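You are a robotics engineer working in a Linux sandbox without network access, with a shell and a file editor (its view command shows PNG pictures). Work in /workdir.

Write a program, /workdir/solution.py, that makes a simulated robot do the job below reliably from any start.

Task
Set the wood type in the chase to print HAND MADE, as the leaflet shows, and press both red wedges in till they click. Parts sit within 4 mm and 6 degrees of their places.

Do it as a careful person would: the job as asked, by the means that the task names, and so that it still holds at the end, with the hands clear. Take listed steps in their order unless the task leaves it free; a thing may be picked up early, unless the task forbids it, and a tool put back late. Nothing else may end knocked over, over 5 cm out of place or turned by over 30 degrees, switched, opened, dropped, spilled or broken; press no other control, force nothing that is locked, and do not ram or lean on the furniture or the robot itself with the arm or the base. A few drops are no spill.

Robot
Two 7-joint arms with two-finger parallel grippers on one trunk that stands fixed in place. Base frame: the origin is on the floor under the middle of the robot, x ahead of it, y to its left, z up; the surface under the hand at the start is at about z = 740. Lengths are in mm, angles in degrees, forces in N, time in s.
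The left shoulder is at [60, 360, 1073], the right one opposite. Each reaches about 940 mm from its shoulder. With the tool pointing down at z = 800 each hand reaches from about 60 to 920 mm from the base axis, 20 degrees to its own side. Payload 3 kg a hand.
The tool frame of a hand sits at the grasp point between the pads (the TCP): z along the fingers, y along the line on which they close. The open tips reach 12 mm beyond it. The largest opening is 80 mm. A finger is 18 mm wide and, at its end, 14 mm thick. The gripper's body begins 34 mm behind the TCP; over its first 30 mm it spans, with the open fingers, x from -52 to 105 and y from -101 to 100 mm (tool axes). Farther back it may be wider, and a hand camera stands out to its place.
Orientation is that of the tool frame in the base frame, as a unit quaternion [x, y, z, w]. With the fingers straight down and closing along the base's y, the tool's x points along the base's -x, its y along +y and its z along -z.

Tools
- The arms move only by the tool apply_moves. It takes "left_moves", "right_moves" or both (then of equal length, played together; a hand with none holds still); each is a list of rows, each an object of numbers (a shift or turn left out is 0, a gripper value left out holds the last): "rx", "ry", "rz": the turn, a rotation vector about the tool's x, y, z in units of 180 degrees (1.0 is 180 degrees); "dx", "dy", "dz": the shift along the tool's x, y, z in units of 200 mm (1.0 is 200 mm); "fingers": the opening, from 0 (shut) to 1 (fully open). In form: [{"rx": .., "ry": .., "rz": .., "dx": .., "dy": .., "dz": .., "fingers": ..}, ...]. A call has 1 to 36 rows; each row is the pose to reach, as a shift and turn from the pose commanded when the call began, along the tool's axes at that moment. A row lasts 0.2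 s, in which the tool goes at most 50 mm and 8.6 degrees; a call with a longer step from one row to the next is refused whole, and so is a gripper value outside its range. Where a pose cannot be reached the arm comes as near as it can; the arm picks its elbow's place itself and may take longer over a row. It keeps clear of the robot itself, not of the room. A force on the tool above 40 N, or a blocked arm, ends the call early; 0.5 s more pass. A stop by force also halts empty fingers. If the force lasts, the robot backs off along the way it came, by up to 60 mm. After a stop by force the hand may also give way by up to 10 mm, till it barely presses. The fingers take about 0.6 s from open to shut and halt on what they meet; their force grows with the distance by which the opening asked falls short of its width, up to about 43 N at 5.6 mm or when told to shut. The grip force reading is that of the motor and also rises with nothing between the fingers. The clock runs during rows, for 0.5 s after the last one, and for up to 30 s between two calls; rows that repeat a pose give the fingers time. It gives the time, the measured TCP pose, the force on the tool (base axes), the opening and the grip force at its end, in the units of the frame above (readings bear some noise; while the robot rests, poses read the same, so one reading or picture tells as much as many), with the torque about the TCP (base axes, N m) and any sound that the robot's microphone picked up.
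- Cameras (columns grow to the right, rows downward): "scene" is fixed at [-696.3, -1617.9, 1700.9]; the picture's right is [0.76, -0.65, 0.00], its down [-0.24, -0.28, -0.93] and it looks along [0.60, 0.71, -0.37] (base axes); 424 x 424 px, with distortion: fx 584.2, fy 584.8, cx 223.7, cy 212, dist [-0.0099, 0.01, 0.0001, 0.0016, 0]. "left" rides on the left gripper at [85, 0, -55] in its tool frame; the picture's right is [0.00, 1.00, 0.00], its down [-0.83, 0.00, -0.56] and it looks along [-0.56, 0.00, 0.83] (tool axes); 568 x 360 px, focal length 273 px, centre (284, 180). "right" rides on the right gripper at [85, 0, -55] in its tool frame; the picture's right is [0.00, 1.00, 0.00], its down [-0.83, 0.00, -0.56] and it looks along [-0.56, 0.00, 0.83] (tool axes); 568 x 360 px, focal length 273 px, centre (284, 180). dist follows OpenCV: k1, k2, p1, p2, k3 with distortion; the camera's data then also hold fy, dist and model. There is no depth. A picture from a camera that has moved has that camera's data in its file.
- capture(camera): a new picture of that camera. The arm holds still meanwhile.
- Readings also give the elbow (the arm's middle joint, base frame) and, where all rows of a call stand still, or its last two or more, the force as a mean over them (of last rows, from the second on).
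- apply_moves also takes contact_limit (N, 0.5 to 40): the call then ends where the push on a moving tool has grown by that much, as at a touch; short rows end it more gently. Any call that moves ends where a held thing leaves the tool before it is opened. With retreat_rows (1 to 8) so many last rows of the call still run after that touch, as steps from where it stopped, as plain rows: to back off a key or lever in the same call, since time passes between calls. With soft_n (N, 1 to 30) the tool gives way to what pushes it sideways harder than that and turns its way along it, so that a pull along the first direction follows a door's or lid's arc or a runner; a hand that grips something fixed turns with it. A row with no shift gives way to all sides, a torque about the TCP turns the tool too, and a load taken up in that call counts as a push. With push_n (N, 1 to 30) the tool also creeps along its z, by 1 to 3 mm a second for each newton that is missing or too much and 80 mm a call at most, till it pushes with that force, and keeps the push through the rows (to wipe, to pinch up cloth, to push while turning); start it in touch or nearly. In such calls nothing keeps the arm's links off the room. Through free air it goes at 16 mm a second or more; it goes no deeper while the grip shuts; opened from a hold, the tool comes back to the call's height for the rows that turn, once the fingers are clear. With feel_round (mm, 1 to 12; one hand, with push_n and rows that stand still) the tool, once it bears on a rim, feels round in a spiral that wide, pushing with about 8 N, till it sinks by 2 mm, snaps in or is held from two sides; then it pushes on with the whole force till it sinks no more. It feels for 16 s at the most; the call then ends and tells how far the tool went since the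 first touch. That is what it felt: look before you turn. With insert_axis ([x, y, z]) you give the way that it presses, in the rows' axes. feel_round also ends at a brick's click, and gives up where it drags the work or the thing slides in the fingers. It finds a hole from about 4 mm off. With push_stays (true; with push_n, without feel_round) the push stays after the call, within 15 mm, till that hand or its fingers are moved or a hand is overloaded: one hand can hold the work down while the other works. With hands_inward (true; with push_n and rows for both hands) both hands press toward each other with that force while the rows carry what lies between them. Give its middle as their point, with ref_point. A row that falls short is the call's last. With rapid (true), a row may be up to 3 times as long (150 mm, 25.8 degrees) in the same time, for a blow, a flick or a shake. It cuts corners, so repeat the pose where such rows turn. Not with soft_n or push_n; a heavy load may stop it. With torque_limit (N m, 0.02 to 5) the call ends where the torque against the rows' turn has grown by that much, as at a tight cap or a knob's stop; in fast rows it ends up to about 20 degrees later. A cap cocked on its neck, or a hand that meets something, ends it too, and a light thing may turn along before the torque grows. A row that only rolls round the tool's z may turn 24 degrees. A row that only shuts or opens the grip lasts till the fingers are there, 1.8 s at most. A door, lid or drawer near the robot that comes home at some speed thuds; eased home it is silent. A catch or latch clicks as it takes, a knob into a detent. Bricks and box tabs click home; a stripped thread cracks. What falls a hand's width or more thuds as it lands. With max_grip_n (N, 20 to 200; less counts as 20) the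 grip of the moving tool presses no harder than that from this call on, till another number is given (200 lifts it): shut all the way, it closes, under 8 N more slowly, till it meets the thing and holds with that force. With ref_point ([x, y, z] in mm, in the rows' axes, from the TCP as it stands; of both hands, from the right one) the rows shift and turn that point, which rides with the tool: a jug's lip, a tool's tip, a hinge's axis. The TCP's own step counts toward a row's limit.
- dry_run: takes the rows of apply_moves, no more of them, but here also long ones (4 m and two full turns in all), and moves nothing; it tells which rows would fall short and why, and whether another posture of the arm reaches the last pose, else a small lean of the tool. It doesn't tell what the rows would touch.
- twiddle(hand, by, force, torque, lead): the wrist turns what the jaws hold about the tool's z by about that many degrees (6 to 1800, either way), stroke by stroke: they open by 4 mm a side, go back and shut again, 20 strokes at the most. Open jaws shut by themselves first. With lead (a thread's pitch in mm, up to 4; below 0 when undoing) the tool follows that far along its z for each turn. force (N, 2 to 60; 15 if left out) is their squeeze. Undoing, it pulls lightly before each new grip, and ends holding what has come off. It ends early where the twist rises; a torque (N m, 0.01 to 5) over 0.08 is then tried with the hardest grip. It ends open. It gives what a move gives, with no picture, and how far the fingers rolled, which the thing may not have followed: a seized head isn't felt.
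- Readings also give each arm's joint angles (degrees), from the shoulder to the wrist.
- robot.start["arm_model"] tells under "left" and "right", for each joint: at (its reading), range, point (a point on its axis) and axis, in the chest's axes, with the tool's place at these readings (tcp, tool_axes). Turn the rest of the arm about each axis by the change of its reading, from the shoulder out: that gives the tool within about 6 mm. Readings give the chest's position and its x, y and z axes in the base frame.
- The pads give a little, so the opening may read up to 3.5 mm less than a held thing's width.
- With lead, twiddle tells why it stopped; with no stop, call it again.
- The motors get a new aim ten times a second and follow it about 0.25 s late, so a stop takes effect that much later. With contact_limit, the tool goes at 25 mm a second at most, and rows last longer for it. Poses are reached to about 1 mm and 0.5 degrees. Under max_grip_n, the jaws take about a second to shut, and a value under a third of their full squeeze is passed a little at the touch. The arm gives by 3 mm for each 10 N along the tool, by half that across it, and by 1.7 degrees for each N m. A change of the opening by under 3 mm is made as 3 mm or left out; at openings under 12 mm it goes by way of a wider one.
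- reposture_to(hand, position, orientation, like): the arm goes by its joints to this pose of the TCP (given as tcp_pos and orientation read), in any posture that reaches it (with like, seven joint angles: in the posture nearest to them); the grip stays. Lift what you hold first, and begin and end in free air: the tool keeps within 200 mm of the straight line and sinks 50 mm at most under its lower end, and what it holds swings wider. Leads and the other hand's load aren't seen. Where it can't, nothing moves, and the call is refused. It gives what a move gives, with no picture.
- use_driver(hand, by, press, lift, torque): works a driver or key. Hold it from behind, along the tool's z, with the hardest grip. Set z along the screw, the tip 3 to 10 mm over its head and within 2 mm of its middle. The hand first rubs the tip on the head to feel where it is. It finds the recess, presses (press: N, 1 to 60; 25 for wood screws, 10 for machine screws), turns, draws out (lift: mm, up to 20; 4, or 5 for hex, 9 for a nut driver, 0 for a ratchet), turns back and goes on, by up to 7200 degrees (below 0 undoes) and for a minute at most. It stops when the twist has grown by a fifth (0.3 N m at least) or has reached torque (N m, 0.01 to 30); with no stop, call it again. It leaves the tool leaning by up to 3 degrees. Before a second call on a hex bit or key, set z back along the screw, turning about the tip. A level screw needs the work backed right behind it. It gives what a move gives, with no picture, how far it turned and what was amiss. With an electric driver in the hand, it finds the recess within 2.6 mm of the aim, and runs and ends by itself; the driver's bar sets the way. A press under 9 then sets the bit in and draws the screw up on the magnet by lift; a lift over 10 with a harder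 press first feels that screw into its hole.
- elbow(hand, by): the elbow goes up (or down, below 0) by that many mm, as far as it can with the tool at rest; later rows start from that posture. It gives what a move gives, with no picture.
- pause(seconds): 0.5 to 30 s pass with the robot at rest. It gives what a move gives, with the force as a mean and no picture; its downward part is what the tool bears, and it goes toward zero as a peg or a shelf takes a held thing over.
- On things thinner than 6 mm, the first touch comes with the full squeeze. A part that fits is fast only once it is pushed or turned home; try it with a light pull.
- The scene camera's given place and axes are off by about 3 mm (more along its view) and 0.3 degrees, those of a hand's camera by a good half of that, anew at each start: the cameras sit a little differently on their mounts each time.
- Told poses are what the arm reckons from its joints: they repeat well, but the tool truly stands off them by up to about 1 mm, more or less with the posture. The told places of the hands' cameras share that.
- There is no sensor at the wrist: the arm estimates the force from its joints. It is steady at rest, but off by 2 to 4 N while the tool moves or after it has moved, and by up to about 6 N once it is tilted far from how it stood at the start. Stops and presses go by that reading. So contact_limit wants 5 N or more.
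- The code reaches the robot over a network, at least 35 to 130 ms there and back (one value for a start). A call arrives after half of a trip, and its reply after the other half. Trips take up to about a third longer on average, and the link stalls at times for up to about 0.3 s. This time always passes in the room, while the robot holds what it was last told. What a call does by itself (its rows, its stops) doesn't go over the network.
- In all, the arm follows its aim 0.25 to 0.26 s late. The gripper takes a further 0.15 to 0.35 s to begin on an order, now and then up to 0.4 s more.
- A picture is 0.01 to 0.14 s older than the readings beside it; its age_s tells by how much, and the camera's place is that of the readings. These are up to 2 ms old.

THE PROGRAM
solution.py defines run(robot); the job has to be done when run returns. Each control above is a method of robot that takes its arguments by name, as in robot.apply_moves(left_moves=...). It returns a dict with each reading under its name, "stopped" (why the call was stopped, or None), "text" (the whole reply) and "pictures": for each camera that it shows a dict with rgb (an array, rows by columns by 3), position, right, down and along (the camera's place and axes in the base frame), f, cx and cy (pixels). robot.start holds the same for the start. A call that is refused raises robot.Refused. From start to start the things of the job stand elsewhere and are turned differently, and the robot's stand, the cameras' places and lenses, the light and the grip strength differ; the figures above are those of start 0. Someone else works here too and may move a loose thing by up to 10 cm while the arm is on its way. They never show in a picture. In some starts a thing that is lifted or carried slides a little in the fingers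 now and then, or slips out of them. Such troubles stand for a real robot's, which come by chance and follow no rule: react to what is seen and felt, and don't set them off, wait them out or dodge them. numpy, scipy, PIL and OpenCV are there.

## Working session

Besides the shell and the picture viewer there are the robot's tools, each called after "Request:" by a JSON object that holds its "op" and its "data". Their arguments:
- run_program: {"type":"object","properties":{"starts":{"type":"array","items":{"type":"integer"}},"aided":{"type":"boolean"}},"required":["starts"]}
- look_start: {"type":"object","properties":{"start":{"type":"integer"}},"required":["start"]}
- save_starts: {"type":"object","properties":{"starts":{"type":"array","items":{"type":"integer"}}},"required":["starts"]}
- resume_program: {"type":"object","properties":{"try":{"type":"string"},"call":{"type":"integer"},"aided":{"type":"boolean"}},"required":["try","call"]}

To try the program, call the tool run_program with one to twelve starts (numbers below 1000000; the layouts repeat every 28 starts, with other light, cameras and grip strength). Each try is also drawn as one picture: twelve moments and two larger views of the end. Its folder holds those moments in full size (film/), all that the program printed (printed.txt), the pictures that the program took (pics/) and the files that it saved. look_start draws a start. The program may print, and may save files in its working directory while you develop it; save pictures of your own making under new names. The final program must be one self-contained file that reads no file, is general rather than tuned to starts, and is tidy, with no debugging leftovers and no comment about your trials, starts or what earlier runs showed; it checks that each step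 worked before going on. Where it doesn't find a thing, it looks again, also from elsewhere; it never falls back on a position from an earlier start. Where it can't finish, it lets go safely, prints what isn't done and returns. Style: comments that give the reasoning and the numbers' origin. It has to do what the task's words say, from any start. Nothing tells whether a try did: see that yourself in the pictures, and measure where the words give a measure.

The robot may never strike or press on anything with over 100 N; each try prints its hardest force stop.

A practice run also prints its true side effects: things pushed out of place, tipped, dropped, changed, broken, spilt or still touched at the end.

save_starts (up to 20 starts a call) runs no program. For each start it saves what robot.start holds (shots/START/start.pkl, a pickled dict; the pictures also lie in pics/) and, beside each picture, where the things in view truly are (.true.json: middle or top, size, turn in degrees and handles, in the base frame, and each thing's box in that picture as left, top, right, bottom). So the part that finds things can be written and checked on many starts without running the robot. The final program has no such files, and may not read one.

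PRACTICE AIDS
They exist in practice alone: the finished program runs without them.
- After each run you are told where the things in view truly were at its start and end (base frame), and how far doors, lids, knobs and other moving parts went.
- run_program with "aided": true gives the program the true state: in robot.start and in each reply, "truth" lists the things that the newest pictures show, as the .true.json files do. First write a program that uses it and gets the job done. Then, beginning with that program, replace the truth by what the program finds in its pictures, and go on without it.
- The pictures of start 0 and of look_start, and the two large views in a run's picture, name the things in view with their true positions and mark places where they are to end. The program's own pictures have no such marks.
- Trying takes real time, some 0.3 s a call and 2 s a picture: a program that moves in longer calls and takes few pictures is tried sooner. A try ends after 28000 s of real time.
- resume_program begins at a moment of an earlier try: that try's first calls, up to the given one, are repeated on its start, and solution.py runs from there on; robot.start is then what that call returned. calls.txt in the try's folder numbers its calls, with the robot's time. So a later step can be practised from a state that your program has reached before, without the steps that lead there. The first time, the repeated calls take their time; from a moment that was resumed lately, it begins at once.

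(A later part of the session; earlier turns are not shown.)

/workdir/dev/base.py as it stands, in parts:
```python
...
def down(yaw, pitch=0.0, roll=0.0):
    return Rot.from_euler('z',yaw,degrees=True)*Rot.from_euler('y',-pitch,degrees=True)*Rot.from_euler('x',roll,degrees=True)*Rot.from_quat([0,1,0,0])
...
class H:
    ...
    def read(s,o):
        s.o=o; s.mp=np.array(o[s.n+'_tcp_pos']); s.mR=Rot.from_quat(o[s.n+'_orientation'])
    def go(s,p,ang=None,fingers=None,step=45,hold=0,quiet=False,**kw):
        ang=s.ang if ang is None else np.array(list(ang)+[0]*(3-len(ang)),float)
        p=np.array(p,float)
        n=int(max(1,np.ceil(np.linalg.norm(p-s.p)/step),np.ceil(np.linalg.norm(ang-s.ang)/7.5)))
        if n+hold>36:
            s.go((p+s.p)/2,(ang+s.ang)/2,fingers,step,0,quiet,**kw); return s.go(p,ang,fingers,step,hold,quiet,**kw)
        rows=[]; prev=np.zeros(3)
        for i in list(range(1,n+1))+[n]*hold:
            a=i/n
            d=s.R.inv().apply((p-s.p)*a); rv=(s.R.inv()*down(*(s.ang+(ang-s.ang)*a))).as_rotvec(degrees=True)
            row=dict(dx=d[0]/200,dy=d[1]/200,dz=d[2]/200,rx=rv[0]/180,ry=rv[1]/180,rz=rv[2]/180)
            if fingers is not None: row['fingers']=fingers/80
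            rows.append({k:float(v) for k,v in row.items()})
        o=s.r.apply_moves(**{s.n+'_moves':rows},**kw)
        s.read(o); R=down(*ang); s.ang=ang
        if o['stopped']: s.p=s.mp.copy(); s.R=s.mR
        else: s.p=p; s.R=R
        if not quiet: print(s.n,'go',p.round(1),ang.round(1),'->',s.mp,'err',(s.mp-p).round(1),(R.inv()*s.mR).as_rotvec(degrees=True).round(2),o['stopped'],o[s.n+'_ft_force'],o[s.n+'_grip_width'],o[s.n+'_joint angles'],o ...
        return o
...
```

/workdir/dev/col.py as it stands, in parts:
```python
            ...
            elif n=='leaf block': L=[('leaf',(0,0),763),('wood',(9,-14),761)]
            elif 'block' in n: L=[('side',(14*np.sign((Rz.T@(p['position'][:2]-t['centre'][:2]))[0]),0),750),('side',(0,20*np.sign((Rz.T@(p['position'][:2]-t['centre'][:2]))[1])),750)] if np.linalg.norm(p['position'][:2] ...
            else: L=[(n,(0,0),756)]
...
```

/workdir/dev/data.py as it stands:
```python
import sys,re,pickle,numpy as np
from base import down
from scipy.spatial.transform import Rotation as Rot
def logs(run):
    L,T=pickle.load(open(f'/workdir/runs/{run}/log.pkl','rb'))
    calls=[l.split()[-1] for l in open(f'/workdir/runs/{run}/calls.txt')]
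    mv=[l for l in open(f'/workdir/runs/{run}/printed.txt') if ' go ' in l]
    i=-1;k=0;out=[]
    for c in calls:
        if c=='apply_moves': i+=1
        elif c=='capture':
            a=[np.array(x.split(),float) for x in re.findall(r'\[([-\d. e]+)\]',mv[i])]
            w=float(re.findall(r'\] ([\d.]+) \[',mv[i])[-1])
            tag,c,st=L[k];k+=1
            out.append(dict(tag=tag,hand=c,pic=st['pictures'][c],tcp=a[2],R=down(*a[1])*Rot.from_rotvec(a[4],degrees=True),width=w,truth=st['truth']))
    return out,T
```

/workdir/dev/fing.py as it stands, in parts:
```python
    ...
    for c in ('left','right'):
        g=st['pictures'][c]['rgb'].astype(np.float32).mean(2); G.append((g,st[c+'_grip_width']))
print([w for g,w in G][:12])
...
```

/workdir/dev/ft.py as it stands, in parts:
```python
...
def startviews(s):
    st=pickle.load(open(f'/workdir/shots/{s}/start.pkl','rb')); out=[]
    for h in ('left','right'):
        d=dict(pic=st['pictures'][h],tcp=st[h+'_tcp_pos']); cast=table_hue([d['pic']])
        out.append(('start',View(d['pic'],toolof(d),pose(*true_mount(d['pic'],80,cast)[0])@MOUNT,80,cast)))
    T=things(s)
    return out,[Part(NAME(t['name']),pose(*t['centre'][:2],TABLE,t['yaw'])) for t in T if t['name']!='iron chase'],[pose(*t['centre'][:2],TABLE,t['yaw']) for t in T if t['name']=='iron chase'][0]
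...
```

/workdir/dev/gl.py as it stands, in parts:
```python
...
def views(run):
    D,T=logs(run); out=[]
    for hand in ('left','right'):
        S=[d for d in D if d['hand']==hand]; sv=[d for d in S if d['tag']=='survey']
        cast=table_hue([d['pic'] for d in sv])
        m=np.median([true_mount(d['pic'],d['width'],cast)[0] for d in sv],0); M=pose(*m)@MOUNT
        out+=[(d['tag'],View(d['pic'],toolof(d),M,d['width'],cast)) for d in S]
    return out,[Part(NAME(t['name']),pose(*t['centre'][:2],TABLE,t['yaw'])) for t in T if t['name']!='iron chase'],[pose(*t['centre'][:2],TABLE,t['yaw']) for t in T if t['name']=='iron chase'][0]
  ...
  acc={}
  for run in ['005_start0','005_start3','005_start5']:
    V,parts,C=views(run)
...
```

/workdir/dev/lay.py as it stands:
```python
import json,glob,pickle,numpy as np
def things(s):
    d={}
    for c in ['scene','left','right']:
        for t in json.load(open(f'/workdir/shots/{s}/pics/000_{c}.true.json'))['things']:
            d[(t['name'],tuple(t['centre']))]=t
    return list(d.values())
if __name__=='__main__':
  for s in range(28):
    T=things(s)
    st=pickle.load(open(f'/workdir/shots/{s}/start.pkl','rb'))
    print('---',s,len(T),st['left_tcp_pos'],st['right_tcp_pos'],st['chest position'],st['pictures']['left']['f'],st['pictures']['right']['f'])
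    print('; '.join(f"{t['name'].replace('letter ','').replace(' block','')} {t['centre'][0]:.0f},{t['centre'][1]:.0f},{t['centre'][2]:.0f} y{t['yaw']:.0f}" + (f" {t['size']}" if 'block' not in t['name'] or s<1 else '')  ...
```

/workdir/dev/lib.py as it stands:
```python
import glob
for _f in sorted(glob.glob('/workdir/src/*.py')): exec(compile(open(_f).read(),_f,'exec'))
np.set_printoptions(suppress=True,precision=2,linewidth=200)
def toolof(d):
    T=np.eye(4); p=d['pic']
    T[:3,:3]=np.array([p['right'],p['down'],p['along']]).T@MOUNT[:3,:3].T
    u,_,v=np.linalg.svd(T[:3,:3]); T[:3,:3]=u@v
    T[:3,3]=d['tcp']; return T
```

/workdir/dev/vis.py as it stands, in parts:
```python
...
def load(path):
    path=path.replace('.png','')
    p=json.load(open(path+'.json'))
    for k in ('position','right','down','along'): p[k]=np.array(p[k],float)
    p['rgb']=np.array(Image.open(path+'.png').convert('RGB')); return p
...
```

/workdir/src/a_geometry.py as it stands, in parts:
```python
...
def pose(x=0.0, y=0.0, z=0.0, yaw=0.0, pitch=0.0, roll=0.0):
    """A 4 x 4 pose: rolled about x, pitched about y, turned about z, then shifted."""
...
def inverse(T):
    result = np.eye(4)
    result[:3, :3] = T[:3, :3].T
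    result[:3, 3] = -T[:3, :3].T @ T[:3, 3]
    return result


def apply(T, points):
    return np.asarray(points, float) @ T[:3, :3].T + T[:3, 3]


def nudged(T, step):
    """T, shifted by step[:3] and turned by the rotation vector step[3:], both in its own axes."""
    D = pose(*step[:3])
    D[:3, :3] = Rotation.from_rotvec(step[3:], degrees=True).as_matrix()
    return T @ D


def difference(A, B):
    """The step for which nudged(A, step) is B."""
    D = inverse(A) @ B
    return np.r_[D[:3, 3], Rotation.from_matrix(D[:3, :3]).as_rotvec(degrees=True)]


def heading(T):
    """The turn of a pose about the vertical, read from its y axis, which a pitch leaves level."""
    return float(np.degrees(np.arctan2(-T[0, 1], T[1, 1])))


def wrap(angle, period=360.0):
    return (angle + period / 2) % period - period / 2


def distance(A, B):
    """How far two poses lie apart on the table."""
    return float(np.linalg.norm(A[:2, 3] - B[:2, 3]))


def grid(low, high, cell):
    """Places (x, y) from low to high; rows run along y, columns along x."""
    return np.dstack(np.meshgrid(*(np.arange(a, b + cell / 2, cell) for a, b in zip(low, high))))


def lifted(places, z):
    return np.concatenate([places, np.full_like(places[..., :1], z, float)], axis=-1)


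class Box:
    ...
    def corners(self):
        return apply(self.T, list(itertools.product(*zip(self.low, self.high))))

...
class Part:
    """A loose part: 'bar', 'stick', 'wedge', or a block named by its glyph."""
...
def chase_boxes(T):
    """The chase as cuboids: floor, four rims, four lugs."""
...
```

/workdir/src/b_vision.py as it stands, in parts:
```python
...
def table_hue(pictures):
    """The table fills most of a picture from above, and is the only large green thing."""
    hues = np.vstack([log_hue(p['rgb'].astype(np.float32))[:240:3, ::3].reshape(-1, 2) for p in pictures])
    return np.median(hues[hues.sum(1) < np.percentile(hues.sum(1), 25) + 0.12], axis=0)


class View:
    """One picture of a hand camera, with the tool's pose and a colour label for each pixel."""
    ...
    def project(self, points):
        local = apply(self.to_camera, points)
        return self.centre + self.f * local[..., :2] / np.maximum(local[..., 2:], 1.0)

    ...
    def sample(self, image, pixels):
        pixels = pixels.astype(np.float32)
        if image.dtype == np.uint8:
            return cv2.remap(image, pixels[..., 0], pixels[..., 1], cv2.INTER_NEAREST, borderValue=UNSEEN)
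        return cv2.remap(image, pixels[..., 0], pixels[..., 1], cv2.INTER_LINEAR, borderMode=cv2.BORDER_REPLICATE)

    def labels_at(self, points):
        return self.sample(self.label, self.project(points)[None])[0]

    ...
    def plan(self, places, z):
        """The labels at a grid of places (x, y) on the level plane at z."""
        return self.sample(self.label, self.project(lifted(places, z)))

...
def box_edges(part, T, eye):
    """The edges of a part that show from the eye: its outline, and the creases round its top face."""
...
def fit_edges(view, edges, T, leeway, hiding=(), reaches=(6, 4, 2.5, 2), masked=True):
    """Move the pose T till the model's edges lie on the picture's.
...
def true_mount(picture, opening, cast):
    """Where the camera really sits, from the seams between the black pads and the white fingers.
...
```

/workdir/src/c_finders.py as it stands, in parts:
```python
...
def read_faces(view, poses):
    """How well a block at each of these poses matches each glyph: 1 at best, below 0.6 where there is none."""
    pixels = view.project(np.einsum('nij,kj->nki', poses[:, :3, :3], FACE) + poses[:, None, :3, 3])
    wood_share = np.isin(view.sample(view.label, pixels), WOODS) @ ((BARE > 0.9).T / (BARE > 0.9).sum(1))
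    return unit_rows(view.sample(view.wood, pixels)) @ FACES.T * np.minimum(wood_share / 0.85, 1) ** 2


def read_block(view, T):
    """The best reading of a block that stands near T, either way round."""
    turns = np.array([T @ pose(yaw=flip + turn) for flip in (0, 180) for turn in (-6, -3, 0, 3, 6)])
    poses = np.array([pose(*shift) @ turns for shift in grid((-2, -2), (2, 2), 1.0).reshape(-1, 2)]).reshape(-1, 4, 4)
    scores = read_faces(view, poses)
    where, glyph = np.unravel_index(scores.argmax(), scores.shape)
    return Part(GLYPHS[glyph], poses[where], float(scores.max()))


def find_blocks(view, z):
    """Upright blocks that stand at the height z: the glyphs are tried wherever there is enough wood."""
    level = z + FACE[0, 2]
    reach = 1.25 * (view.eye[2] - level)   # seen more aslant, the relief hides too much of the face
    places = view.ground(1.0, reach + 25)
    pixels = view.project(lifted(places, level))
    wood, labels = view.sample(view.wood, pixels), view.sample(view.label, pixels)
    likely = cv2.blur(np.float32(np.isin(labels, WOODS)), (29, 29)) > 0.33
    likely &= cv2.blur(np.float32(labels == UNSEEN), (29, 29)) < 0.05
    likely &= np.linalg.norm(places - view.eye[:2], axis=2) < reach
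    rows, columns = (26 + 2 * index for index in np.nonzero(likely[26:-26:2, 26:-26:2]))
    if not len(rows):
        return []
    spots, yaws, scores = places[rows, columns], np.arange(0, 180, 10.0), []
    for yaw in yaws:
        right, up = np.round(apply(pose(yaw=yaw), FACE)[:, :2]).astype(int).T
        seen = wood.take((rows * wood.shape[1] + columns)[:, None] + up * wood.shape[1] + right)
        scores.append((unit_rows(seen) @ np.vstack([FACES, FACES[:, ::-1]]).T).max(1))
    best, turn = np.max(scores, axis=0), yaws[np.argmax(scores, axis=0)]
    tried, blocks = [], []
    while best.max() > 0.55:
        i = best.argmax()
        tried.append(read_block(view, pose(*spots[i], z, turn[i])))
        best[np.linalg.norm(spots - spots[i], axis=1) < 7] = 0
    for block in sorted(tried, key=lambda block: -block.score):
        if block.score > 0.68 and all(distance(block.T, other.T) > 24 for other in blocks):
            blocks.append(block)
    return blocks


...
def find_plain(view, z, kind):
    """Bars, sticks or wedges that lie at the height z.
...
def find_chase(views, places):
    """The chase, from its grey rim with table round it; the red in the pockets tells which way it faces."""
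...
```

```bash
cd /workdir && cat > src/d_arm.py <<'EOF'
# ---------------------------------------------------------------------------------------------------------------
# The arms.  A hand's pose is that of its tool, turned over so that z points up: y is the line on which the
# fingers close, and the camera stands out toward -x.
# ---------------------------------------------------------------------------------------------------------------
DOWN = pose(pitch=180)
ROW_TIME, ROW_TURN = 0.2, 8.0
BRISK, EASY, SLOW = 220.0, 120.0, 25.0   # mm/s: on the way, near things, and where something may be touched
# The wrist lies 207 mm behind the TCP and 88 mm to the shoulder's side of it, and gets 720 mm from the shoulder.
# The last joint turns 164 degrees either way from its middle.  Both limits are kept with some room to spare.
WRIST_BACK, WRIST_ASIDE, WRIST_REACH, WRIST_TURN = 207.0, 88.0, 710.0, 148.0


def hand_points(opening):
    """Points on the underside of a hand and on its fingers, in the hand's frame."""
    # A finger grows thicker by a fifth of the height above its pad.
    fingers = [(x, side * (opening / 2 + share * (FINGER_THICK + max(z - 4, 0) / 5)), z)
               for side in (-1, 1) for share in (0, 1 / 3, 2 / 3, 1) for x in np.linspace(-PAD_HALF, PAD_HALF, 5)
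               for z in (-TIP, -6, 0, 8, 16)]
    body = [(x, y, z) for x in np.linspace(-40, 52, 7) for y in np.linspace(-101, 101, 15) for z in (34, 64)]
    camera = [(x, y, z) for x in np.linspace(-105, -52, 5) for y in np.linspace(-50, 50, 9) for z in (34, 90)]
    return np.array(fingers + body + camera)


class Arm:
    def __init__(self, robot, side):
        self.robot, self.side, self.sign = robot, side, 1 if side == 'left' else -1
        self.shoulder = np.array([60.0, 360.0 * self.sign, 1073.0])
        self.rest = pose(340, 440 * self.sign, 1100)   # high up beside the shoulder, out of the other arm's way
        self.mount, self.cast = MOUNT, np.zeros(2)
        self.read(robot.start)
        self.aim = self.hand
        # A picture tells where its camera was, with a fixed error that shows while the arm is at rest.
        self.told_off = robot.start['pictures'][side]['position'] - (self.hand @ DOWN @ MOUNT)[:3, 3]

    def read(self, reply):
        tool = pose(*reply[self.side + '_tcp_pos'])
        tool[:3, :3] = Rotation.from_quat(reply[self.side + '_orientation']).as_matrix()
        self.hand, self.opening = tool @ DOWN, reply[self.side + '_grip_width']
        self.force = np.array(reply[self.side + '_ft_force'])

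    def bearing(self, hand):
        x, y = hand[:2, 3] - self.shoulder[:2]
        return float(np.degrees(np.arctan2(y, x)))

    def twist(self, hand):
        """About how far the last joint stands from its middle."""
        return wrap(heading(hand) - self.bearing(hand) + 45 * self.sign)

    def stretch(self, hand):
        """How far the wrist lies from the shoulder."""
        arm = hand[:3, 3] + WRIST_BACK * hand[:3, 2] - self.shoulder
        along = arm @ hand[:3, 2]
        return float(np.hypot(along, np.sqrt(arm @ arm - along ** 2) - WRIST_ASIDE))

    def reaches(self, hand):
        return self.stretch(hand) < WRIST_REACH and abs(self.twist(hand)) < WRIST_TURN

    def line(self, start, goal, speed=BRISK):
        """A pose for each row of a straight move.  The hand turns the way round that its last joint allows."""
        turn = self.twist(goal) - self.twist(start) + wrap(self.bearing(goal) - self.bearing(start))
        first, last = (difference(pose(*T[:3, 3], heading(T)), T) for T in (start, goal))
        shift = goal[:3, 3] - start[:3, 3]
        rows = max(np.linalg.norm(shift) / (speed * ROW_TIME),
                   np.hypot(turn, np.linalg.norm(last - first)) / (ROW_TURN * min(1, speed / EASY)), 1)
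        return [nudged(pose(*(start[:3, 3] + share * shift), heading(start) + share * turn),
                       first + share * (last - first)) for share in np.linspace(0, 1, int(np.ceil(rows)) + 1)[1:]]

    def go(self, *goals, speed=BRISK, opening=None, wait=0, **options):
        """Move through the goals, then wait some rows.  Returns why the move was cut short, or None."""
        poses = [self.aim]
        for goal in goals:
            poses += self.line(poses[-1], goal, speed)
        poses = poses[1:] + poses[-1:] * wait
        while poses:
            rows = []
            for hand in poses[:36]:
                step = difference(self.aim @ DOWN, hand @ DOWN)
                if np.linalg.norm(step[3:]) > 170:   # a rotation vector would flip over at 180 degrees
                    break
                row = dict(zip(('dx', 'dy', 'dz', 'rx', 'ry', 'rz'), map(float, step / np.repeat((200, 180), 3))))
                rows.append(row if opening is None else dict(row, fingers=float(min(opening / 80, 1))))
            reply = self.robot.apply_moves(**{self.side + '_moves': rows}, **options)
            self.read(reply)
            self.told = reply['text']
            if reply['stopped']:
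                self.aim = self.hand
                return reply['stopped']
            self.aim, poses = poses[len(rows) - 1], poses[len(rows):]
        return None

    def picture(self):
        """A picture of the hand's camera, and the tool's pose as it was taken."""
        picture = self.robot.capture(camera=self.side)['pictures'][self.side]
        camera = pose(*(picture['position'] - self.told_off))
        axes = np.array([picture['right'], picture['down'], picture['along']]).T
        camera[:3, :3] = Rotation.from_matrix(axes).as_matrix()
        return picture, camera @ inverse(MOUNT)

    def look(self, opening=None):
        return View(*self.picture(), self.mount, self.opening if opening is None else opening, self.cast)

    def calibrate(self, pictures):
        """Learn the camera's colour cast and true place from pictures of the table, taken with open fingers."""
        self.cast = table_hue(pictures)
        shifts = [true_mount(picture, self.opening, self.cast) for picture in pictures]
        shifts = [shift for shift, support in shifts if support > 0.5]
        if shifts:
            self.mount = pose(*np.median(shifts, axis=0)) @ MOUNT
EOF
cat > dev/off.py <<'EOF'
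from lib import *
from data import logs
import pickle
for s in (0,3,5):
    st=pickle.load(open(f'/workdir/shots/{s}/start.pkl','rb')); D,T=logs(f'005_start{s}')
    for hand in ('left','right'):
        class R: start=st
        a=Arm(R,hand); o=np.array([d['pic']['position']-(toolof(d)@MOUNT)[:3,3] for d in D if d['hand']==hand])
        print(a.told_off,o.mean(0),o.std(0),np.abs(o-o.mean(0)).max(0))
print(st['pictures']['left']['position'],st['pictures']['left']['right'],type(st['pictures']['left']['position']),st.keys())
EOF
cd dev && python3 off.py
```

```text
[ 0.6 -0.9  0.4] [ 0.41 -1.01  0.45] [0.16 0.16 0.15] [0.35 0.36 0.22]
[-1.1  -1.47  0.1 ] [-0.95 -1.23  0.1 ] [0.16 0.1  0.48] [0.27 0.22 1.56]
[0.51 1.07 0.37] [0.33 0.94 0.48] [0.17 0.2  0.16] [0.25 0.41 0.26]
[ 1.11  0.3  -0.13] [ 1.52  0.3  -0.08] [0.2  0.24 0.36] [0.51 0.52 1.09]
[0.21 1.19 0.37] [0.32 1.14 0.5 ] [0.18 0.14 0.15] [0.36 0.28 0.29]
[ 1.5   0.53 -0.2 ] [1.72 0.49 0.11] [0.25 0.19 0.2 ] [0.53 0.36 0.44]
[ 362.4  304.5 1085.3] [-0.  1. -0.] <class 'numpy.ndarray'> dict_keys(['stopped', 'text', 't', 'left_tcp_pos', 'left_orientation', 'left_ft_force', 'left_ft_torque', 'left_grip_width', 'left_gripper_force', 'left_joint angles', 'left_elbow', 'right_tcp_pos', 'right_orientation', 'right_ft_force', 'right_ft_torque', 'right_grip_width', 'right_gripper_force', 'right_joint angles', 'right_elbow', 'chest position', 'chest axes', 'pictures', 'arm_model'])
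```

```bash
cd /workdir && cat > src/e_bench.py <<'EOF'
# ---------------------------------------------------------------------------------------------------------------
# What is known of the table
# ---------------------------------------------------------------------------------------------------------------
LEAFLET_LEAN = 25.0   # the leaflet leans back by a little more than this


def same_thing(a, b):
    """Whether two sightings take up the same room."""
    return min(a.box().gap(b.T[:3, 3] + (0, 0, 8)), b.box().gap(a.T[:3, 3] + (0, 0, 8))) < 3


def share_of(view, points, name):
    return float(np.mean(view.labels_at(points) == LABEL[name]))


def surroundings(part):
    """Points on the table all round a part."""
    half = part.size[:2] / 2 + 25
    places = grid(-half, half, 5.0).reshape(-1, 2)
    return apply(part.T, lifted(places[(np.abs(places) > half - 12).any(1)], 0))


def top_face(part):
    half = part.size[:2] / 2 - 2
    return apply(part.T, lifted(grid(-half, half, 4.0).reshape(-1, 2), part.size[2]))


def refine(view, part, hiding=()):
    """A sighting, fitted to the picture's edges.  A block's face is read again where its edges say it is."""
    T, support, _ = fit_edges(view, box_edges(part, part.T, view.eye), part.T, (4, 4, 0.7, 0, 0, 4), hiding)
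    if support < 0.4:
        return part
    if part.kind == 'block':
        return read_block(view, T, 0.0)
    return Part(part.name, T, part.score)


class Bench:
    def __init__(self):
        self.chase = None
        self.loose, self.set = [], []   # a set part's pose is kept in the chase's frame
        self.back = np.array([(-2000.0, 2000.0), (2000.0, 2000.0)])   # (y, x) along the foot of the leaflet

    def note(self, view):
        """Bring the list of loose parts up to date.  Returns those that this picture shows."""
        found = find_blocks(view, TABLE) + [part for kind in ('bar', 'stick', 'wedge')
                                            for part in find_plain(view, TABLE, kind)]
        whole_chase = Box(self.chase, (-OUTER[0], -OUTER[1], -5), (*OUTER, RIM))
        found = [refine(view, part) for part in found if whole_chase.gap(part.T[:3, 3]) > 0
                 and share_of(view, surroundings(part), 'table') > 0.2 and self.before_leaflet(part.T[:3, 3]) > 0]
        for part in found:
            part.score *= min(1.0, 250 / np.linalg.norm(part.T[:3, 3] - view.eye))   # a near sighting is worth more
        self.loose = [old for old in self.loose if share_of(view, top_face(old), 'table') < 0.6]
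        for part in found:
            rivals = [old for old in self.loose if same_thing(old, part)]
            if all(part.score > old.score - 0.05 or old.kind != part.kind for old in rivals):
                self.loose = [old for old in self.loose if old not in rivals] + [part]
        return found

    def find_leaflet(self, views):
        """The leaflet, and any wall, stands where every picture shows something pale instead of the table."""
        places = grid((550, -700), (1200, 700), 5.0)
        labels = np.array([view.plan(places, TABLE) for view in views])
        pale = (labels == LABEL['grey']).any(0) & ~(labels == LABEL['table']).any(0)
        pale &= Box(self.chase, (-OUTER[0], -OUTER[1], -5), (*OUTER, RIM)).gap(lifted(places, TABLE)) > 25
        pale = cv2.morphologyEx(np.uint8(pale), cv2.MORPH_CLOSE, np.ones((5, 5), np.uint8))
        pale = cv2.morphologyEx(pale, cv2.MORPH_OPEN, np.ones((9, 9), np.uint8))   # no part is 45 mm across
        pale = cv2.dilate(pale, np.ones((5, 1), np.uint8))
        self.back = np.column_stack([places[:, 0, 1], np.where(pale, places[..., 0], 2000).min(1)])

    def before_leaflet(self, points):
        """How far each point lies in front of the leaflet's face."""
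        foot = np.interp(points[..., 1], *self.back.T)
        return foot + (points[..., 2] - TABLE) * np.tan(np.radians(LEAFLET_LEAN)) - points[..., 0]

    def set_boxes(self):
        return [part.box(self.chase @ part.T) for part in self.set]

    def obstacles(self, but=None):
        return [part.box() for part in self.loose if part is not but] + self.set_boxes() + chase_boxes(self.chase)

    def room(self, points, but=None):
        """The least distance of these points from the leaflet and from the things on the table."""
        low = points[points[:, 2] < TABLE + 60]
        gaps = [self.before_leaflet(points).min() - 8]   # the leaflet's place is less well known
        if len(low):
            middle, radius = low.mean(0), np.linalg.norm(low - low.mean(0), axis=1).max()
            gaps += [box.gap(low).min() for box in self.obstacles(but) if box.gap(middle) < radius + 15]
        return min(gaps)

    def follow_chase(self, view, hiding=()):
        """Fit the chase to a picture.  False if it is not where it was."""
        level = pose(*self.chase[:2, 3], TABLE, heading(self.chase))
        hiding = list(hiding) + self.set_boxes() + chase_boxes(level)[1:]
        T, support, spread = fit_edges(view, CHASE_EDGES, level, (4, 4, 0.8, 0.25, 0.25, 2), hiding, (10, 6, 3, 2))
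        self.last_fit = (support, spread)
        if support < 0.45 or spread[:2].max() > 1.5:
            return False
        self.chase = T
        return True
EOF
python3 - <<'EOF'
s=open('/workdir/src/c_finders.py').read()
a=s.index("def read_block"); b=s.index("def find_blocks")
s=s[:a]+'''def read_block(view, T, slack=2.0):
    """The best reading of a block that stands at T either way round, give or take slack mm and 3 degrees a mm."""
    turns = np.array([T @ pose(yaw=flip + 3 * turn) for flip in (0, 180) for turn in np.arange(-slack, slack + 0.5)])
    shifts = grid((-slack, -slack), (slack, slack), 1.0).reshape(-1, 2)
    poses = np.concatenate([pose(*shift) @ turns for shift in shifts])
    scores = read_faces(view, poses)
    where, glyph = np.unravel_index(scores.argmax(), scores.shape)
    return Part(GLYPHS[glyph], poses[where], float(scores.max()))


'''+s[b:]
open('/workdir/src/c_finders.py','w').write(s)
EOF
cat > dev/bt.py <<'EOF'
from gl import *
import time
ims=[]
for run in ['005_start0','005_start3','005_start5']:
    V,parts,C=views(run); S=[v for tag,v in V if tag=='survey']
    b=Bench(); b.chase,sc=find_chase(S,grid((250,-450),(950,450),4.0)); b.find_leaflet(S)
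    for v in S: b.note(v)
    def rep():
        o=[]
        for f in sorted(b.loose,key=lambda p:p.name):
            p=min(parts,key=lambda p:distance(p.T,f.T)); dy=wrap(heading(f.T)-heading(p.T),180 if p.name in SAME_BOTH_WAYS else 360)
            o.append('%s%s %.2f %.1f %.0f'%(f.name,'' if p.name==f.name else '?',f.score,distance(p.T,f.T),dy))
        print(len(o),'; '.join(o))
    rep()
    for tag,v in V:
        if tag!='survey': b.note(v)
    rep()
    pl=grid((250,-700),(1200,700),2.0); acc=0;n=0
    for v in S:
        px=v.project(lifted(pl,TABLE)); m=(v.sample(v.label,px)!=UNSEEN)[...,None]; acc=acc+v.sample(v.rgb,px)*m; n=n+m
    im=(acc/np.maximum(n,1)).astype(np.uint8)
    for y,x in b.back: cv2.circle(im,(int((x-250)/2),int((y+700)/2)),1,(255,0,0))
    ims.append(im[::-1])
cv2.imwrite('m.png',np.hstack(ims)[...,::-1])
EOF
cd dev && python3 bt.py
```

```text
19 A 0.65 1.3 0; A 0.68 0.2 0; D 0.64 0.5 0; D 0.65 1.2 -0; E 0.62 0.8 0; H 0.60 1.7 0; L? 0.36 437.5 102; L 0.57 1.1 0; L? 0.38 432.8 102; M 0.63 1.3 -0; N 0.65 1.5 0; T 0.67 1.3 -0; bar 0.60 1.4 -0; bar 0.46 1.7 0; leaf 0.72 1.0 0; leaf 0.71 0.4 0; stick 0.59 1.0 0; wedge 0.58 0.7 4; wedge 0.57 1.2 -0
19 A 0.80 0.6 0; A 0.90 0.8 1; D 0.64 0.5 0; D 0.65 1.2 -0; E 0.84 0.5 0; H 0.73 1.5 1; L? 0.36 437.5 102; L 0.57 1.1 0; L? 0.38 432.8 102; M 0.73 1.0 0; N 0.82 0.2 0; T 0.73 1.6 -0; bar 0.60 1.4 -0; bar 0.46 1.7 0; leaf 0.89 0.7 0; leaf 0.96 0.6 -0; stick 0.88 1.3 0; wedge 0.57 1.2 -0; wedge 0.83 0.2 0
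17 A 0.68 0.5 1; A 0.65 0.2 -0; D 0.57 0.9 -1; D 0.63 1.4 1; E 0.65 0.7 0; H 0.57 0.6 -0; L? 0.60 103.5 -72; M 0.58 1.2 0; N 0.62 0.7 -0; T? 0.67 129.0 -9; bar 0.61 0.8 -0; bar 0.56 1.3 0; leaf 0.70 0.6 -0; leaf 0.69 0.9 -0; stick 0.57 0.6 -0; wedge 0.61 1.1 0; wedge 0.59 1.2 5
17 A 0.81 1.0 -0; A 0.82 0.6 -0; D 0.63 1.4 1; D 0.79 1.2 -0; E 0.83 1.6 0; H 0.57 0.6 -0; L? 0.60 103.5 -72; M 0.71 1.3 0; N 0.76 1.4 -1; T? 0.64 128.8 -8; bar 0.86 0.9 -0; bar 0.88 0.9 0; leaf 0.86 1.3 -0; leaf 0.89 1.0 0; stick 0.65 1.1 0; wedge 0.63 1.1 0; wedge 0.68 1.4 4
20 A 0.66 2.4 -0; A 0.62 1.1 -1; D 0.66 1.1 -1; D 0.62 1.6 1; E 0.59 1.2 1; H 0.66 0.6 0; L? 0.57 123.4 -21; L? 0.39 487.5 -66; M 0.61 1.5 -2; N 0.62 2.5 1; T? 0.67 85.5 -83; bar 0.57 2.3 0; bar 0.56 2.0 1; bar? 0.26 486.6 -66; bar? 0.27 504.5 -66; leaf 0.70 2.1 1; leaf 0.65 0.6 -1; stick 0.63 1.6 -1; wedge 0.59 1.8 -3; wedge 0.51 2.1 -1
20 A 0.62 1.1 -1; A 0.83 1.8 0; D 0.78 1.1 -0; D 0.78 0.8 0; E 0.59 1.2 1; H 0.78 1.2 0; L? 0.57 123.4 -21; L? 0.39 487.5 -66; M 0.65 1.3 -1; N 0.78 1.1 0; T? 0.81 85.7 -84; bar? 0.26 486.6 -66; bar? 0.27 504.5 -66; bar 0.75 2.1 1; bar 0.87 1.9 1; leaf 0.89 1.1 1; leaf 0.91 0.3 -1; stick 0.90 0.1 -1; wedge 0.82 0.7 0; wedge 0.86 1.6 -0
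```

View /workdir/dev/m.png

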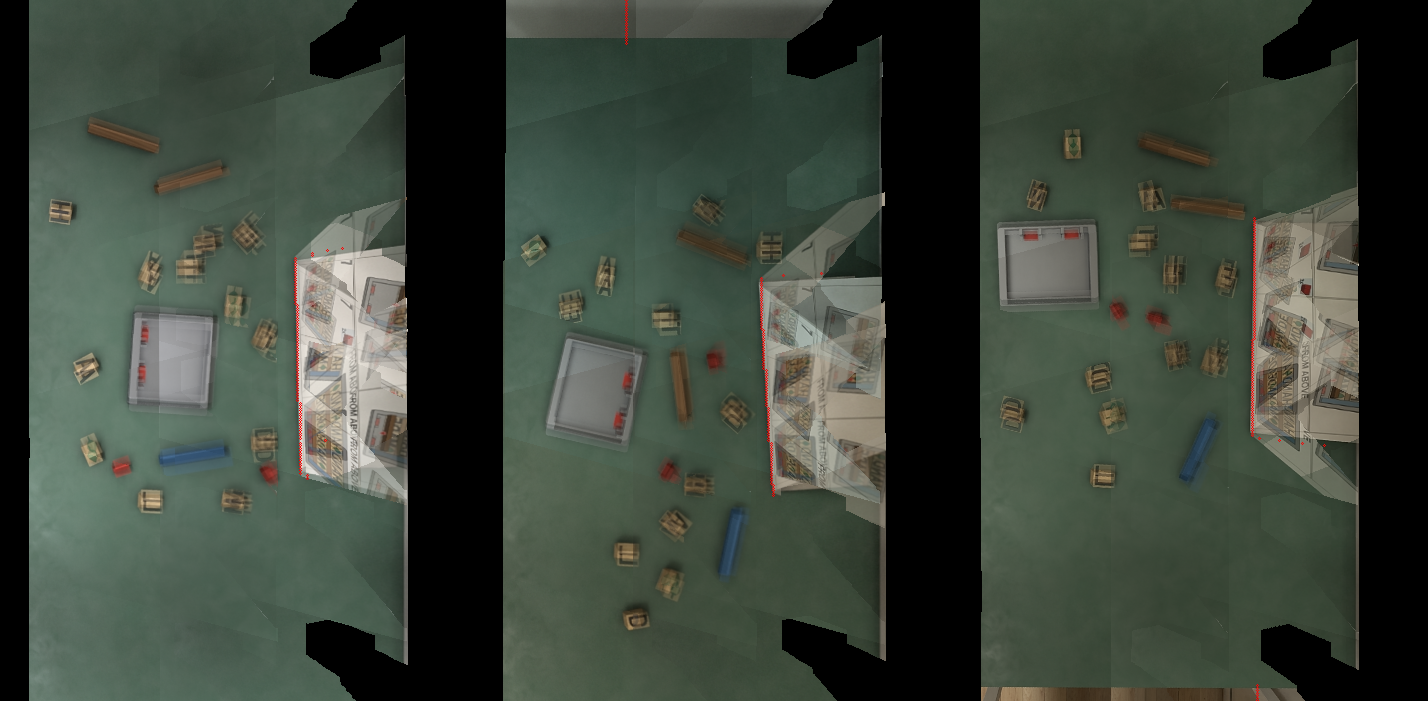

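```bash
cd /workdir && python3 - <<'EOF'
s=open('src/e_bench.py').read()
a=s.index("def surroundings"); b=s.index("def top_face")
s=s[:a]+'''def on_table(view, part):
    """Whether table shows on most sides of a sighting, as it doesn't round the floor's boards or a printed part."""
    ways = np.array([(x, y) for x in (-1, 0, 1) for y in (-1, 0, 1) if x or y])
    places = ways[:, None] * (part.size[:2] / 2 + np.arange(5, 50, 5)[:, None])
    labels = view.sample(view.label, view.project(apply(part.T, lifted(places, 0))))
    return np.isin(labels, (LABEL['table'], UNSEEN)).any(1).sum() > 5


'''+s[b:]
s=s.replace("share_of(view, surroundings(part), 'table') > 0.2","on_table(view, part)")
open('src/e_bench.py','w').write(s)
EOF
cat > src/f_job.py <<'EOF'
# ---------------------------------------------------------------------------------------------------------------
# The job
# ---------------------------------------------------------------------------------------------------------------
CARRY = 36.0        # a carried part's underside, over the table: 8 mm above the type in the chase
SLIDE = RIM + 2.0   # at this height a part clears the rim, but can be pushed against its taller neighbours
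HOVER = 55.0        # the hand looks at a part from this far above its grip
NIP = 0.6           # a part is pushed this far past its neighbour's face; arm and chase give way by that much
# How high the fingertips are on a part that is to be set.  They have to stay over the rim; on a bar they have to
# stay over the type beside it, so a bar is held by its top and falls the last 12 mm.
TIP_HEIGHT = {'block': 11.0, 'stick': 11.0, 'wedge': 11.0, 'bar': 12.5}
DEEP = 5.0          # the fingertips' height on a part that is only moved on the table


class Trouble(Exception):
    """A step went wrong, and may be tried again."""


class Slot:
    """A part's place in the chase, and the way into it as poses in the chase's frame.

    The chase leaves 1 or 2 mm of play, about as much as camera and arm may be off.  So a part comes down beside
    its place, at start, and is pushed to end, against what is already there, before it goes down to the floor.
    """

    def __init__(self, name, x, y, start, end, yaw=0.0):
        self.name, self.T = name, pose(x, y, FLOOR, yaw)
        self.above, self.end = pose(*start, CARRY - FLOOR) @ self.T, pose(*end) @ self.T
        self.way = [pose(*shift, SLIDE - FLOOR) @ self.T for shift in (start, end)]
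        if name == 'stick':   # it has no neighbour, so its far end is dipped under the rim's top and pushed there
            def dipped(shift, tilt):
                return pose(*shift, 6) @ self.T @ pose(65.5, pitch=tilt) @ pose(-65.5)
            self.way = [dipped(start, 5), dipped(end, 5), dipped(end, 0)]


def leaflet_steps():
    """The slots in the leaflet's order.  Type is set mirrored, so each line reads from the side stick leftward."""
    block_x = [48.0 - 28.0 * i for i in range(5)]
    # The second line is set down 20 mm short, which leaves room for a finger behind it; its bar pushes it home.
    return ([Slot('stick', 71, 0, (-3, -4), (0, 0.5 + NIP), yaw=90)]
            + [Slot(name, x, 46, (-3, -2.5), (NIP, -2.5)) for name, x in zip(('H', 'A', 'N', 'D', 'leaf'), block_x)]
            + [Slot('bar', -8, 18, (-3, -7), (NIP, NIP))]
            + [Slot(name, x, -10, (-3, -20), (NIP, -20)) for name, x in zip(('leaf', 'M', 'A', 'D', 'E'), block_x)]
            + [Slot('bar', -8, -38, (-3, -24), (NIP, NIP))]
            + [Slot('wedge', x, -55, (0, -3), (0, 0)) for x in POCKETS])


class Grip:
    """A way to hold a part: the hand's pose in the part's frame."""

    def __init__(self, part, turn, pitch, along, for_setting):
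        self.width, self.for_setting = part.size[0 if turn % 180 else 1], for_setting
        tips = TIP_HEIGHT[part.kind] if for_setting else DEEP
        z = tips + TIP * np.cos(np.radians(pitch)) + PAD_HALF * abs(np.sin(np.radians(pitch)))
        aside = -3.0 if for_setting and part.kind == 'wedge' else 0.0   # keeps the fingers off the bar beside it
        self.T = pose(along, aside, z, turn, pitch)
        self.cost = abs(pitch) + abs(along) / 4


def grips_for(part, for_setting):
    """Grips, the plainest first.  A pitched hand reaches farther, and its pads still lie flat on the part."""
    long = part.kind in ('bar', 'stick')
    turns = (0, 180) if long else (0, 90, 180, 270) if not for_setting else (90, 270) if part.kind == 'wedge' else (0, 180)
    pitches = (0, -5, 5, -10, 10, -15, 15) if for_setting else range(-40, 41, 8)
    alongs = (0,) if not long else (0, -20, 20) if for_setting else (0, -25, 25, -50, 50)
    return sorted((Grip(part, *choice, for_setting) for choice in itertools.product(turns, pitches, alongs)),
                  key=lambda grip: grip.cost)


class Job:
    def __init__(self, robot):
        self.robot, self.bench = robot, Bench()
        self.arms = [Arm(robot, 'left'), Arm(robot, 'right')]

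    # -- Getting about ------------------------------------------------------------------------------------------
    def route(self, arm, goal, start=None, load=None):
        """Waypoints to a goal, or None.  Far out or near the leaflet, the hand draws back before it turns."""
        start = arm.aim if start is None else start
        points = hand_points(80)[::3] if load is None else np.vstack([hand_points(80)[::3], load.corners()])
        for back in (0, 40, 80, 130, 200):
            stops = [pose(-back * np.cos(np.radians(arm.bearing(T))), -back * np.sin(np.radians(arm.bearing(T)))) @ T
                     for T in (start, goal) if back] + [goal]
            poses = [T for a, b in zip([start] + stops, stops) for T in arm.line(a, b)]
            least = min([8.0] + [self.bench.before_leaflet(apply(T, points)).min() - 1 for T in (start, goal)])
            if all(arm.stretch(T) < WRIST_REACH + 6 and self.bench.before_leaflet(apply(T, points)).min() > least
                   for T in poses):
                return stops
        return None

    def travel(self, arm, goal, load=None, **options):
        for other in self.arms:
            if other is not arm and distance(other.aim, other.rest) > 20:
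                self.park(other)
        stops = self.route(arm, goal, load=load)
        if stops is None:
            raise Trouble('no way there')
        stopped = arm.go(*stops, wait=1, **options)
        if stopped:
            raise Trouble(stopped)

    def park(self, arm):
        arm.go(*(self.route(arm, arm.rest) or [arm.rest]), opening=80)

    # -- Looking round ------------------------------------------------------------------------------------------
    def survey(self):
        """Eight pictures from 260 mm up cover the table; the camera is tipped to look nearly straight down."""
        views = []
        for arm in self.arms:
            self.park(arm)
        for arm in self.arms:
            shots = []
            for x, y in ((480, 400), (480, 135), (740, 135), (740, 400)):
                self.travel(arm, pose(x, y * arm.sign, TABLE + 260, pitch=19), opening=80)
                shots.append(arm.picture())
            arm.calibrate([picture for picture, _ in shots])
            views += [View(*shot, arm.mount, arm.opening, arm.cast) for shot in shots]
        self.bench.chase, score = find_chase(views, grid((250, -500), (1000, 500), 4.0))
        self.bench.find_leaflet(views)
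        for view in views:
            self.bench.note(view)

    # -- Choosing -----------------------------------------------------------------------------------------------
    def can_hold(self, arm, part, T, grip):
        """Whether an arm can take a part that lies at T with this grip, or leave it there."""
        hand = T @ grip.T
        return (arm.reaches(hand) and arm.reaches(pose(z=HOVER) @ hand)
                and self.bench.room(apply(hand, hand_points(grip.width + 6)), but=part) > 1.5)

    def can_set(self, arm, slot, grip):
        hands = [self.bench.chase @ T @ grip.T for T in [slot.above, *slot.way, slot.end]]
        return (all(map(arm.reaches, hands))
                and self.bench.before_leaflet(apply(hands[-1], hand_points(grip.width))).min() > 8)

    def direct_ways(self, part, T, slot):
        """Ways to take a part from T straight to its slot, as (arm, the part's pose, grip), the plainest first."""
        lies = [T, T @ pose(yaw=180)] if part.name in SAME_BOTH_WAYS else [T]
        for grip in grips_for(part, True):
            ways = [(arm, lie, grip) for arm in self.arms if self.can_set(arm, slot, grip)
                    for lie in lies if self.can_hold(arm, part, lie, grip)]
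            yield from sorted(ways, key=lambda way: self.effort(*way, self.bench.chase @ slot.T))

    def effort(self, arm, T, grip, goal):
        """Long reaches and wide turns of the wrist count against a way, and so does a change of arms."""
        ends = (T @ grip.T, goal @ grip.T)
        return (sum(max(arm.stretch(hand) - 600, 0) for hand in ends) + abs(arm.twist(ends[0]) - arm.twist(ends[1])) / 4
                + 30 * (distance(arm.aim, arm.rest) < 20))

    def way_round(self, part, slot):
        """An arm and a grip that take a part to a free place, from which it can go straight to its slot."""
        places = grid((400, -420), (730, 420), 30.0).reshape(-1, 2)
        detour = sum(np.linalg.norm(places - T[:2, 3], axis=1) for T in (part.T, part.T, self.bench.chase))
        gaps = np.min([box.gap(lifted(places, TABLE + 3)) for box in self.bench.obstacles(but=part)], axis=0)
        places = [places[i] for i in np.argsort(detour) if gaps[i] > 45]
        holds = [(arm, grip) for grip in grips_for(part, False) for arm in self.arms
                 if self.can_hold(arm, part, part.T, grip)]
        outline = top_face(part) - (0, 0, part.size[2] - 3)
        outline = apply(inverse(part.T), outline)
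        for place, turn in itertools.product(places, (0, 45, -45, 90, -90)):
            T = pose(*place, TABLE, heading(part.T) + turn)
            hold = next((hold for hold in holds[:6] if self.can_hold(hold[0], part, T, hold[1])), None)
            if hold and self.bench.room(apply(T, outline), but=part) > 12 and any(self.direct_ways(part, T, slot)):
                return (*hold, T)
        return None

    def choose(self, slot):
        """Which part to fetch for a slot, and how: (part, arm, grip, place on the table or None for the slot)."""
        parts = sorted((part for part in self.bench.loose if part.name == slot.name),
                       key=lambda part: distance(part.T, self.bench.chase))
        for part in parts:
            for arm, part.T, grip in self.direct_ways(part, part.T, slot):
                return part, arm, grip, None
        for part in parts:
            way = self.way_round(part, slot)
            if way:
                return (part, *way)
        raise Trouble('out of reach' if parts else 'not found')

    # -- Handling -----------------------------------------------------------------------------------------------
    def pick_up(self, part, arm, grip):
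        """Look at a part from just above, and take it.  False if it is no longer where it was."""
        self.travel(arm, pose(z=HOVER) @ part.T @ grip.T, opening=80)
        seen = [new for new in self.bench.note(arm.look()) if new.name == part.name and distance(new.T, part.T) < 12]
        self.bench.loose = [old for old in self.bench.loose if old is not part]
        if not seen:
            return False
        T, part = part.T, seen[0]
        self.bench.loose = [old for old in self.bench.loose if not same_thing(old, part)] + [part]
        if part.name in SAME_BOTH_WAYS and abs(wrap(heading(part.T) - heading(T))) > 90:
            part.T = part.T @ pose(yaw=180)
        hand = part.T @ grip.T
        if abs(wrap(heading(part.T) - heading(T))) > 12:
            return False
        opening = next((grip.width + extra for extra in (14, 11, 8, 6)
                        if self.bench.room(apply(hand, hand_points(grip.width + extra)), but=part) > 2), grip.width + 5)
        stopped = (arm.go(pose(z=part.size[2] + 6 - DEEP) @ hand, speed=EASY, opening=opening, wait=3)
                   or arm.go(hand, speed=SLOW, contact_limit=10))
        if stopped:
            raise Trouble(stopped)
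        arm.go(hand, opening=0, wait=2)
        if not -4.5 < arm.opening - grip.width < 1.5:
            raise Trouble('the fingers closed to %.1f mm' % arm.opening)
        self.bench.loose.remove(part)
        stopped = arm.go(pose(z=CARRY) @ hand, speed=EASY)
        if stopped:
            raise Trouble(stopped)
        return True

    def measure_hold(self, arm, part, grip):
        """Look at the part in the fingers.  Returns the picture, and the hand's pose in the part's frame."""
        view = arm.look(grip.width)
        hand = view.tool @ DOWN
        T = hand @ inverse(grip.T)
        # The pads fix the part along the line on which they close; it can slide and turn between them.
        across_y = abs(grip.T[1, 1]) > 0.5
        leeway = (3, 0.3, 3, 0.3, 4, 0.3) if across_y else (0.3, 3, 3, 4, 0.3, 0.3)
        T, support, spread = fit_edges(view, box_edges(part, T, view.eye), T, leeway, reaches=(12, 8, 4, 2.5))
        self.last_hold = (difference(hand @ inverse(grip.T), T), support, spread)
        return view, inverse(T) @ hand

    def let_go(self, arm, grip):
        arm.go(arm.aim, opening=grip.width + 5, wait=2)
        arm.go(pose(z=HOVER) @ arm.aim, speed=EASY)

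    def put_down(self, part, arm, grip, T):
        self.travel(arm, pose(z=CARRY) @ T @ grip.T, part.box(inverse(grip.T)), speed=EASY)
        _, hold = self.measure_hold(arm, part, grip)
        arm.go(pose(z=8) @ T @ hold, speed=EASY)
        arm.go(pose(z=0.5) @ T @ hold, speed=SLOW, contact_limit=8)
        self.let_go(arm, grip)
        self.bench.loose.append(Part(part.name, T, 0.5))

    def put_in(self, part, arm, grip, slot):
        bench = self.bench
        self.travel(arm, bench.chase @ slot.above @ grip.T, part.box(inverse(grip.T)), speed=EASY)
        view, hold = self.measure_hold(arm, part, grip)
        if not bench.follow_chase(view, [part.box(view.tool @ DOWN @ inverse(hold))]):
            raise Trouble('the chase is not where it was')
        sag = pose(*(arm.aim - view.tool @ DOWN)[:3, 3])
        fingers = hand_points(grip.width + 5)
        solid = chase_boxes(np.eye(4)) + [other.box() for other in bench.set]
        drop = next(z for z in np.arange(0.5, 30, 0.5)
                    if min(box.gap(apply(pose(z=z) @ slot.end @ hold, fingers)).min() for box in solid) > 0.9)
        way = [pose(z=max(0, FLOOR + drop - SLIDE)) @ T for T in slot.way] + [pose(z=drop) @ slot.end]
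        hands = [sag @ bench.chase @ T @ hold for T in way]
        stopped = arm.go(hands[0], speed=SLOW, contact_limit=8)
        stopped = stopped or arm.go(*hands[1:-1], speed=SLOW, wait=1)
        stopped = stopped or arm.go(hands[-1], speed=SLOW, contact_limit=10)
        print(part.name, 'drop', drop, stopped, (arm.hand - hands[-1])[:3, 3].round(1))
        self.let_go(arm, grip)
        bench.set.append(Part(part.name, slot.end))
        if part.kind == 'bar':
            for other in bench.set:
                other.T[1, 3] = 46 if other.kind == 'block' and other.T[1, 3] > 20 else -10 if other.kind == 'block' else other.T[1, 3]

    def fill(self, slot):
        for attempt in range(6):
            part, arm, grip, place = self.choose(slot)
            if not self.pick_up(part, arm, grip):
                continue
            if place is not None:
                self.put_down(part, arm, grip, place)
                continue
            self.put_in(part, arm, grip, slot)
            return
        raise Trouble('gave up')


def run(robot):
    job = Job(robot)
    job.survey()
    for slot in leaflet_steps():
        job.fill(slot)
    for arm in job.arms:
        job.park(arm)
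EOF
cat > dev/plan.py <<'EOF'
from ft import *
for s in map(int,sys.argv[1:]) if sys.argv[1:] else range(28):
    V,parts,C=startviews(s); st=pickle.load(open(f'/workdir/shots/{s}/start.pkl','rb'))
    class R: start=st
    j=Job(R); b=j.bench; b.chase=C; b.find_leaflet([v for _,v in V]); b.loose=parts
    for v in V:
        for f in find_blocks(v[1],TABLE):
            if f.score>0.8 and not any(same_thing(f,p) for p in parts) and on_table(v[1],f): parts.append(f)
    out=[]; t=time.time()
    for slot in leaflet_steps():
        try:
            part,arm,grip,place=j.choose(slot); o=''
            if place is not None:
                o='%s%d>'%(arm.side[0],grip.cost); part.T=place; part,arm,grip,place=j.choose(slot)
            if grip.cost or o: out.append(slot.name+':'+o+'%s%d'%(arm.side[0],grip.cost))
            b.loose.remove(part)
            if j.route(arm,C@slot.above@grip.T,pose(z=CARRY)@part.T@grip.T,part.box(inverse(grip.T))) is None: out.append('NOROUTE')
        except Trouble as e:
            if str(e)!='not found': out.append(slot.name+':FAIL'+str([p.T[:2,3].round().tolist() for p in b.loose if p.name==slot.name]))
    print(s,'leaflet x%d y%d..%d'%(b.back[:,1][np.abs(b.back[:,0])<450].min(),*b.back[(b.back[:,1]<950)&(np.abs(b.back[:,0])<550)][[0,-1],0]),'%.0fs'%(time.time()-t),' '.join(out))
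EOF
cd dev && python3 plan.py
```

```text
0 leaflet x845 y-250..190 0s D:r10 M:r0>r0 D:r0>r0
1 leaflet x840 y-200..240 0s A:r8>r0 N:l0>l0 D:r0>l0 E:l0>l0
2 leaflet x820 y-340..105 0s A:r0>l0 E:r0>r0 bar:l38>l0 wedge:l40>l0
3 leaflet x820 y-290..155 0s H:l10 leaf:l0>r0 A:r0>r0 D:r16>r0 E:l0>r0
4 leaflet x925 y-190..255 0s stick:r5 D:r24>r0 bar:l10
5 leaflet x850 y-190..265 0s 
6 leaflet x860 y-335..115 0s bar:FAIL[[903.0, 232.0]]
7 leaflet x895 y-240..205 0s stick:r0>l20 leaf:r10 bar:l15 wedge:r15
8 leaflet x910 y-250..195 0s leaf:r15 leaf:l8>l0 A:r0>r0 D:l32>l0
9 leaflet x800 y-230..220 0s D:r15Traceback (most recent call last):
  File "/workdir/dev/plan.py", line 20, in <module>
    print(s,'leaflet x%d y%d..%d'%(b.back[:,1][np.abs(b.back[:,0])<450].min(),*b.back[(b.back[:,1]<950)&(np.abs(b.back[:,0])<550)][[0,-1],0]),'%.0fs'%(time.time()-t),' '.join(out))
                                                                               ~~~~~~~~~~~~~~~~~~~~~~~~~~~~~~~~~~~~~~~~~~~~~~~~~~~^^^^^^^^^^
IndexError: index 0 is out of bounds for axis 0 with size 0
```

```bash
cd /workdir/dev && sed -i "s|    print(s,'leaflet.*|    print(s,'leaflet x%d'%(b.back[:,1][np.abs(b.back[:,0])<450].min()),'%.0fs'%(time.time()-t),' '.join(out))|" plan.py && python3 plan.py 6 7 8 9 10 11 12 13 14 15 16 17 18 19 20 21 22 23 24 25 26 27
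```

```text
6 leaflet x860 0s bar:FAIL[[903.0, 232.0]]
7 leaflet x895 0s stick:r0>l20 leaf:r10 bar:l15 wedge:r15
8 leaflet x910 0s leaf:r15 leaf:l8>l0 A:r0>r0 D:l32>l0
9 leaflet x800 0s D:r15
10 leaflet x950 0s stick:r15 E:l5 bar:l10 wedge:r24>r0
11 leaflet x845 0s leaf:l32>r0
12 leaflet x860 0s N:l0>l0 M:r0>r0 A:FAIL[[917.0, 185.0]] D:r0>r0 wedge:r8>r0
13 leaflet x885 0s stick:r5 H:l10 A:r15 bar:l10 M:r0>r0 D:r0>r0 wedge:r10
14 leaflet x915 0s stick:r20 D:l5 leaf:r0>r0 A:l24>l0 D:r15 E:l24>l0 wedge:r10
15 leaflet x865 0s D:r0>r0
16 leaflet x865 1s H:l32>l0 leaf:l15 D:r8>l15 wedge:r0>l15
17 leaflet x915 0s stick:r28>r0 N:l8>l0 bar:l5 M:r24>r0 bar:l10
18 leaflet x925 0s stick:r36>r0 N:FAIL[[945.0, 345.0]] A:r10
19 leaflet x875 0s stick:FAIL[[820.0, -149.0]] H:l5 E:l8>l0
20 leaflet x875 0s leaf:r24>r0 D:r0>r0 wedge:l10
21 leaflet x820 0s leaf:FAIL[[770.0, -21.0]] M:r8>r0 bar:FAIL[[778.0, 148.0]]
22 leaflet x925 0s stick:r15 A:r0>l0 D:r0>l0 M:l32>r0 A:l8>l0 wedge:r32>r0
23 leaflet x915 0s stick:r15 M:FAIL[[848.0, 68.0]] D:r0>r0 E:l5 bar:l15
24 leaflet x845 0s leaf:l8>l0 wedge:r15
25 leaflet x835 0s A:r5 N:FAIL[[881.0, 112.0]] leaf:r5 D:r0>l0 E:r0>r0
26 leaflet x885 0s stick:FAIL[[846.0, 38.0]] N:l5
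27 leaflet x825 0s bar:l5
```

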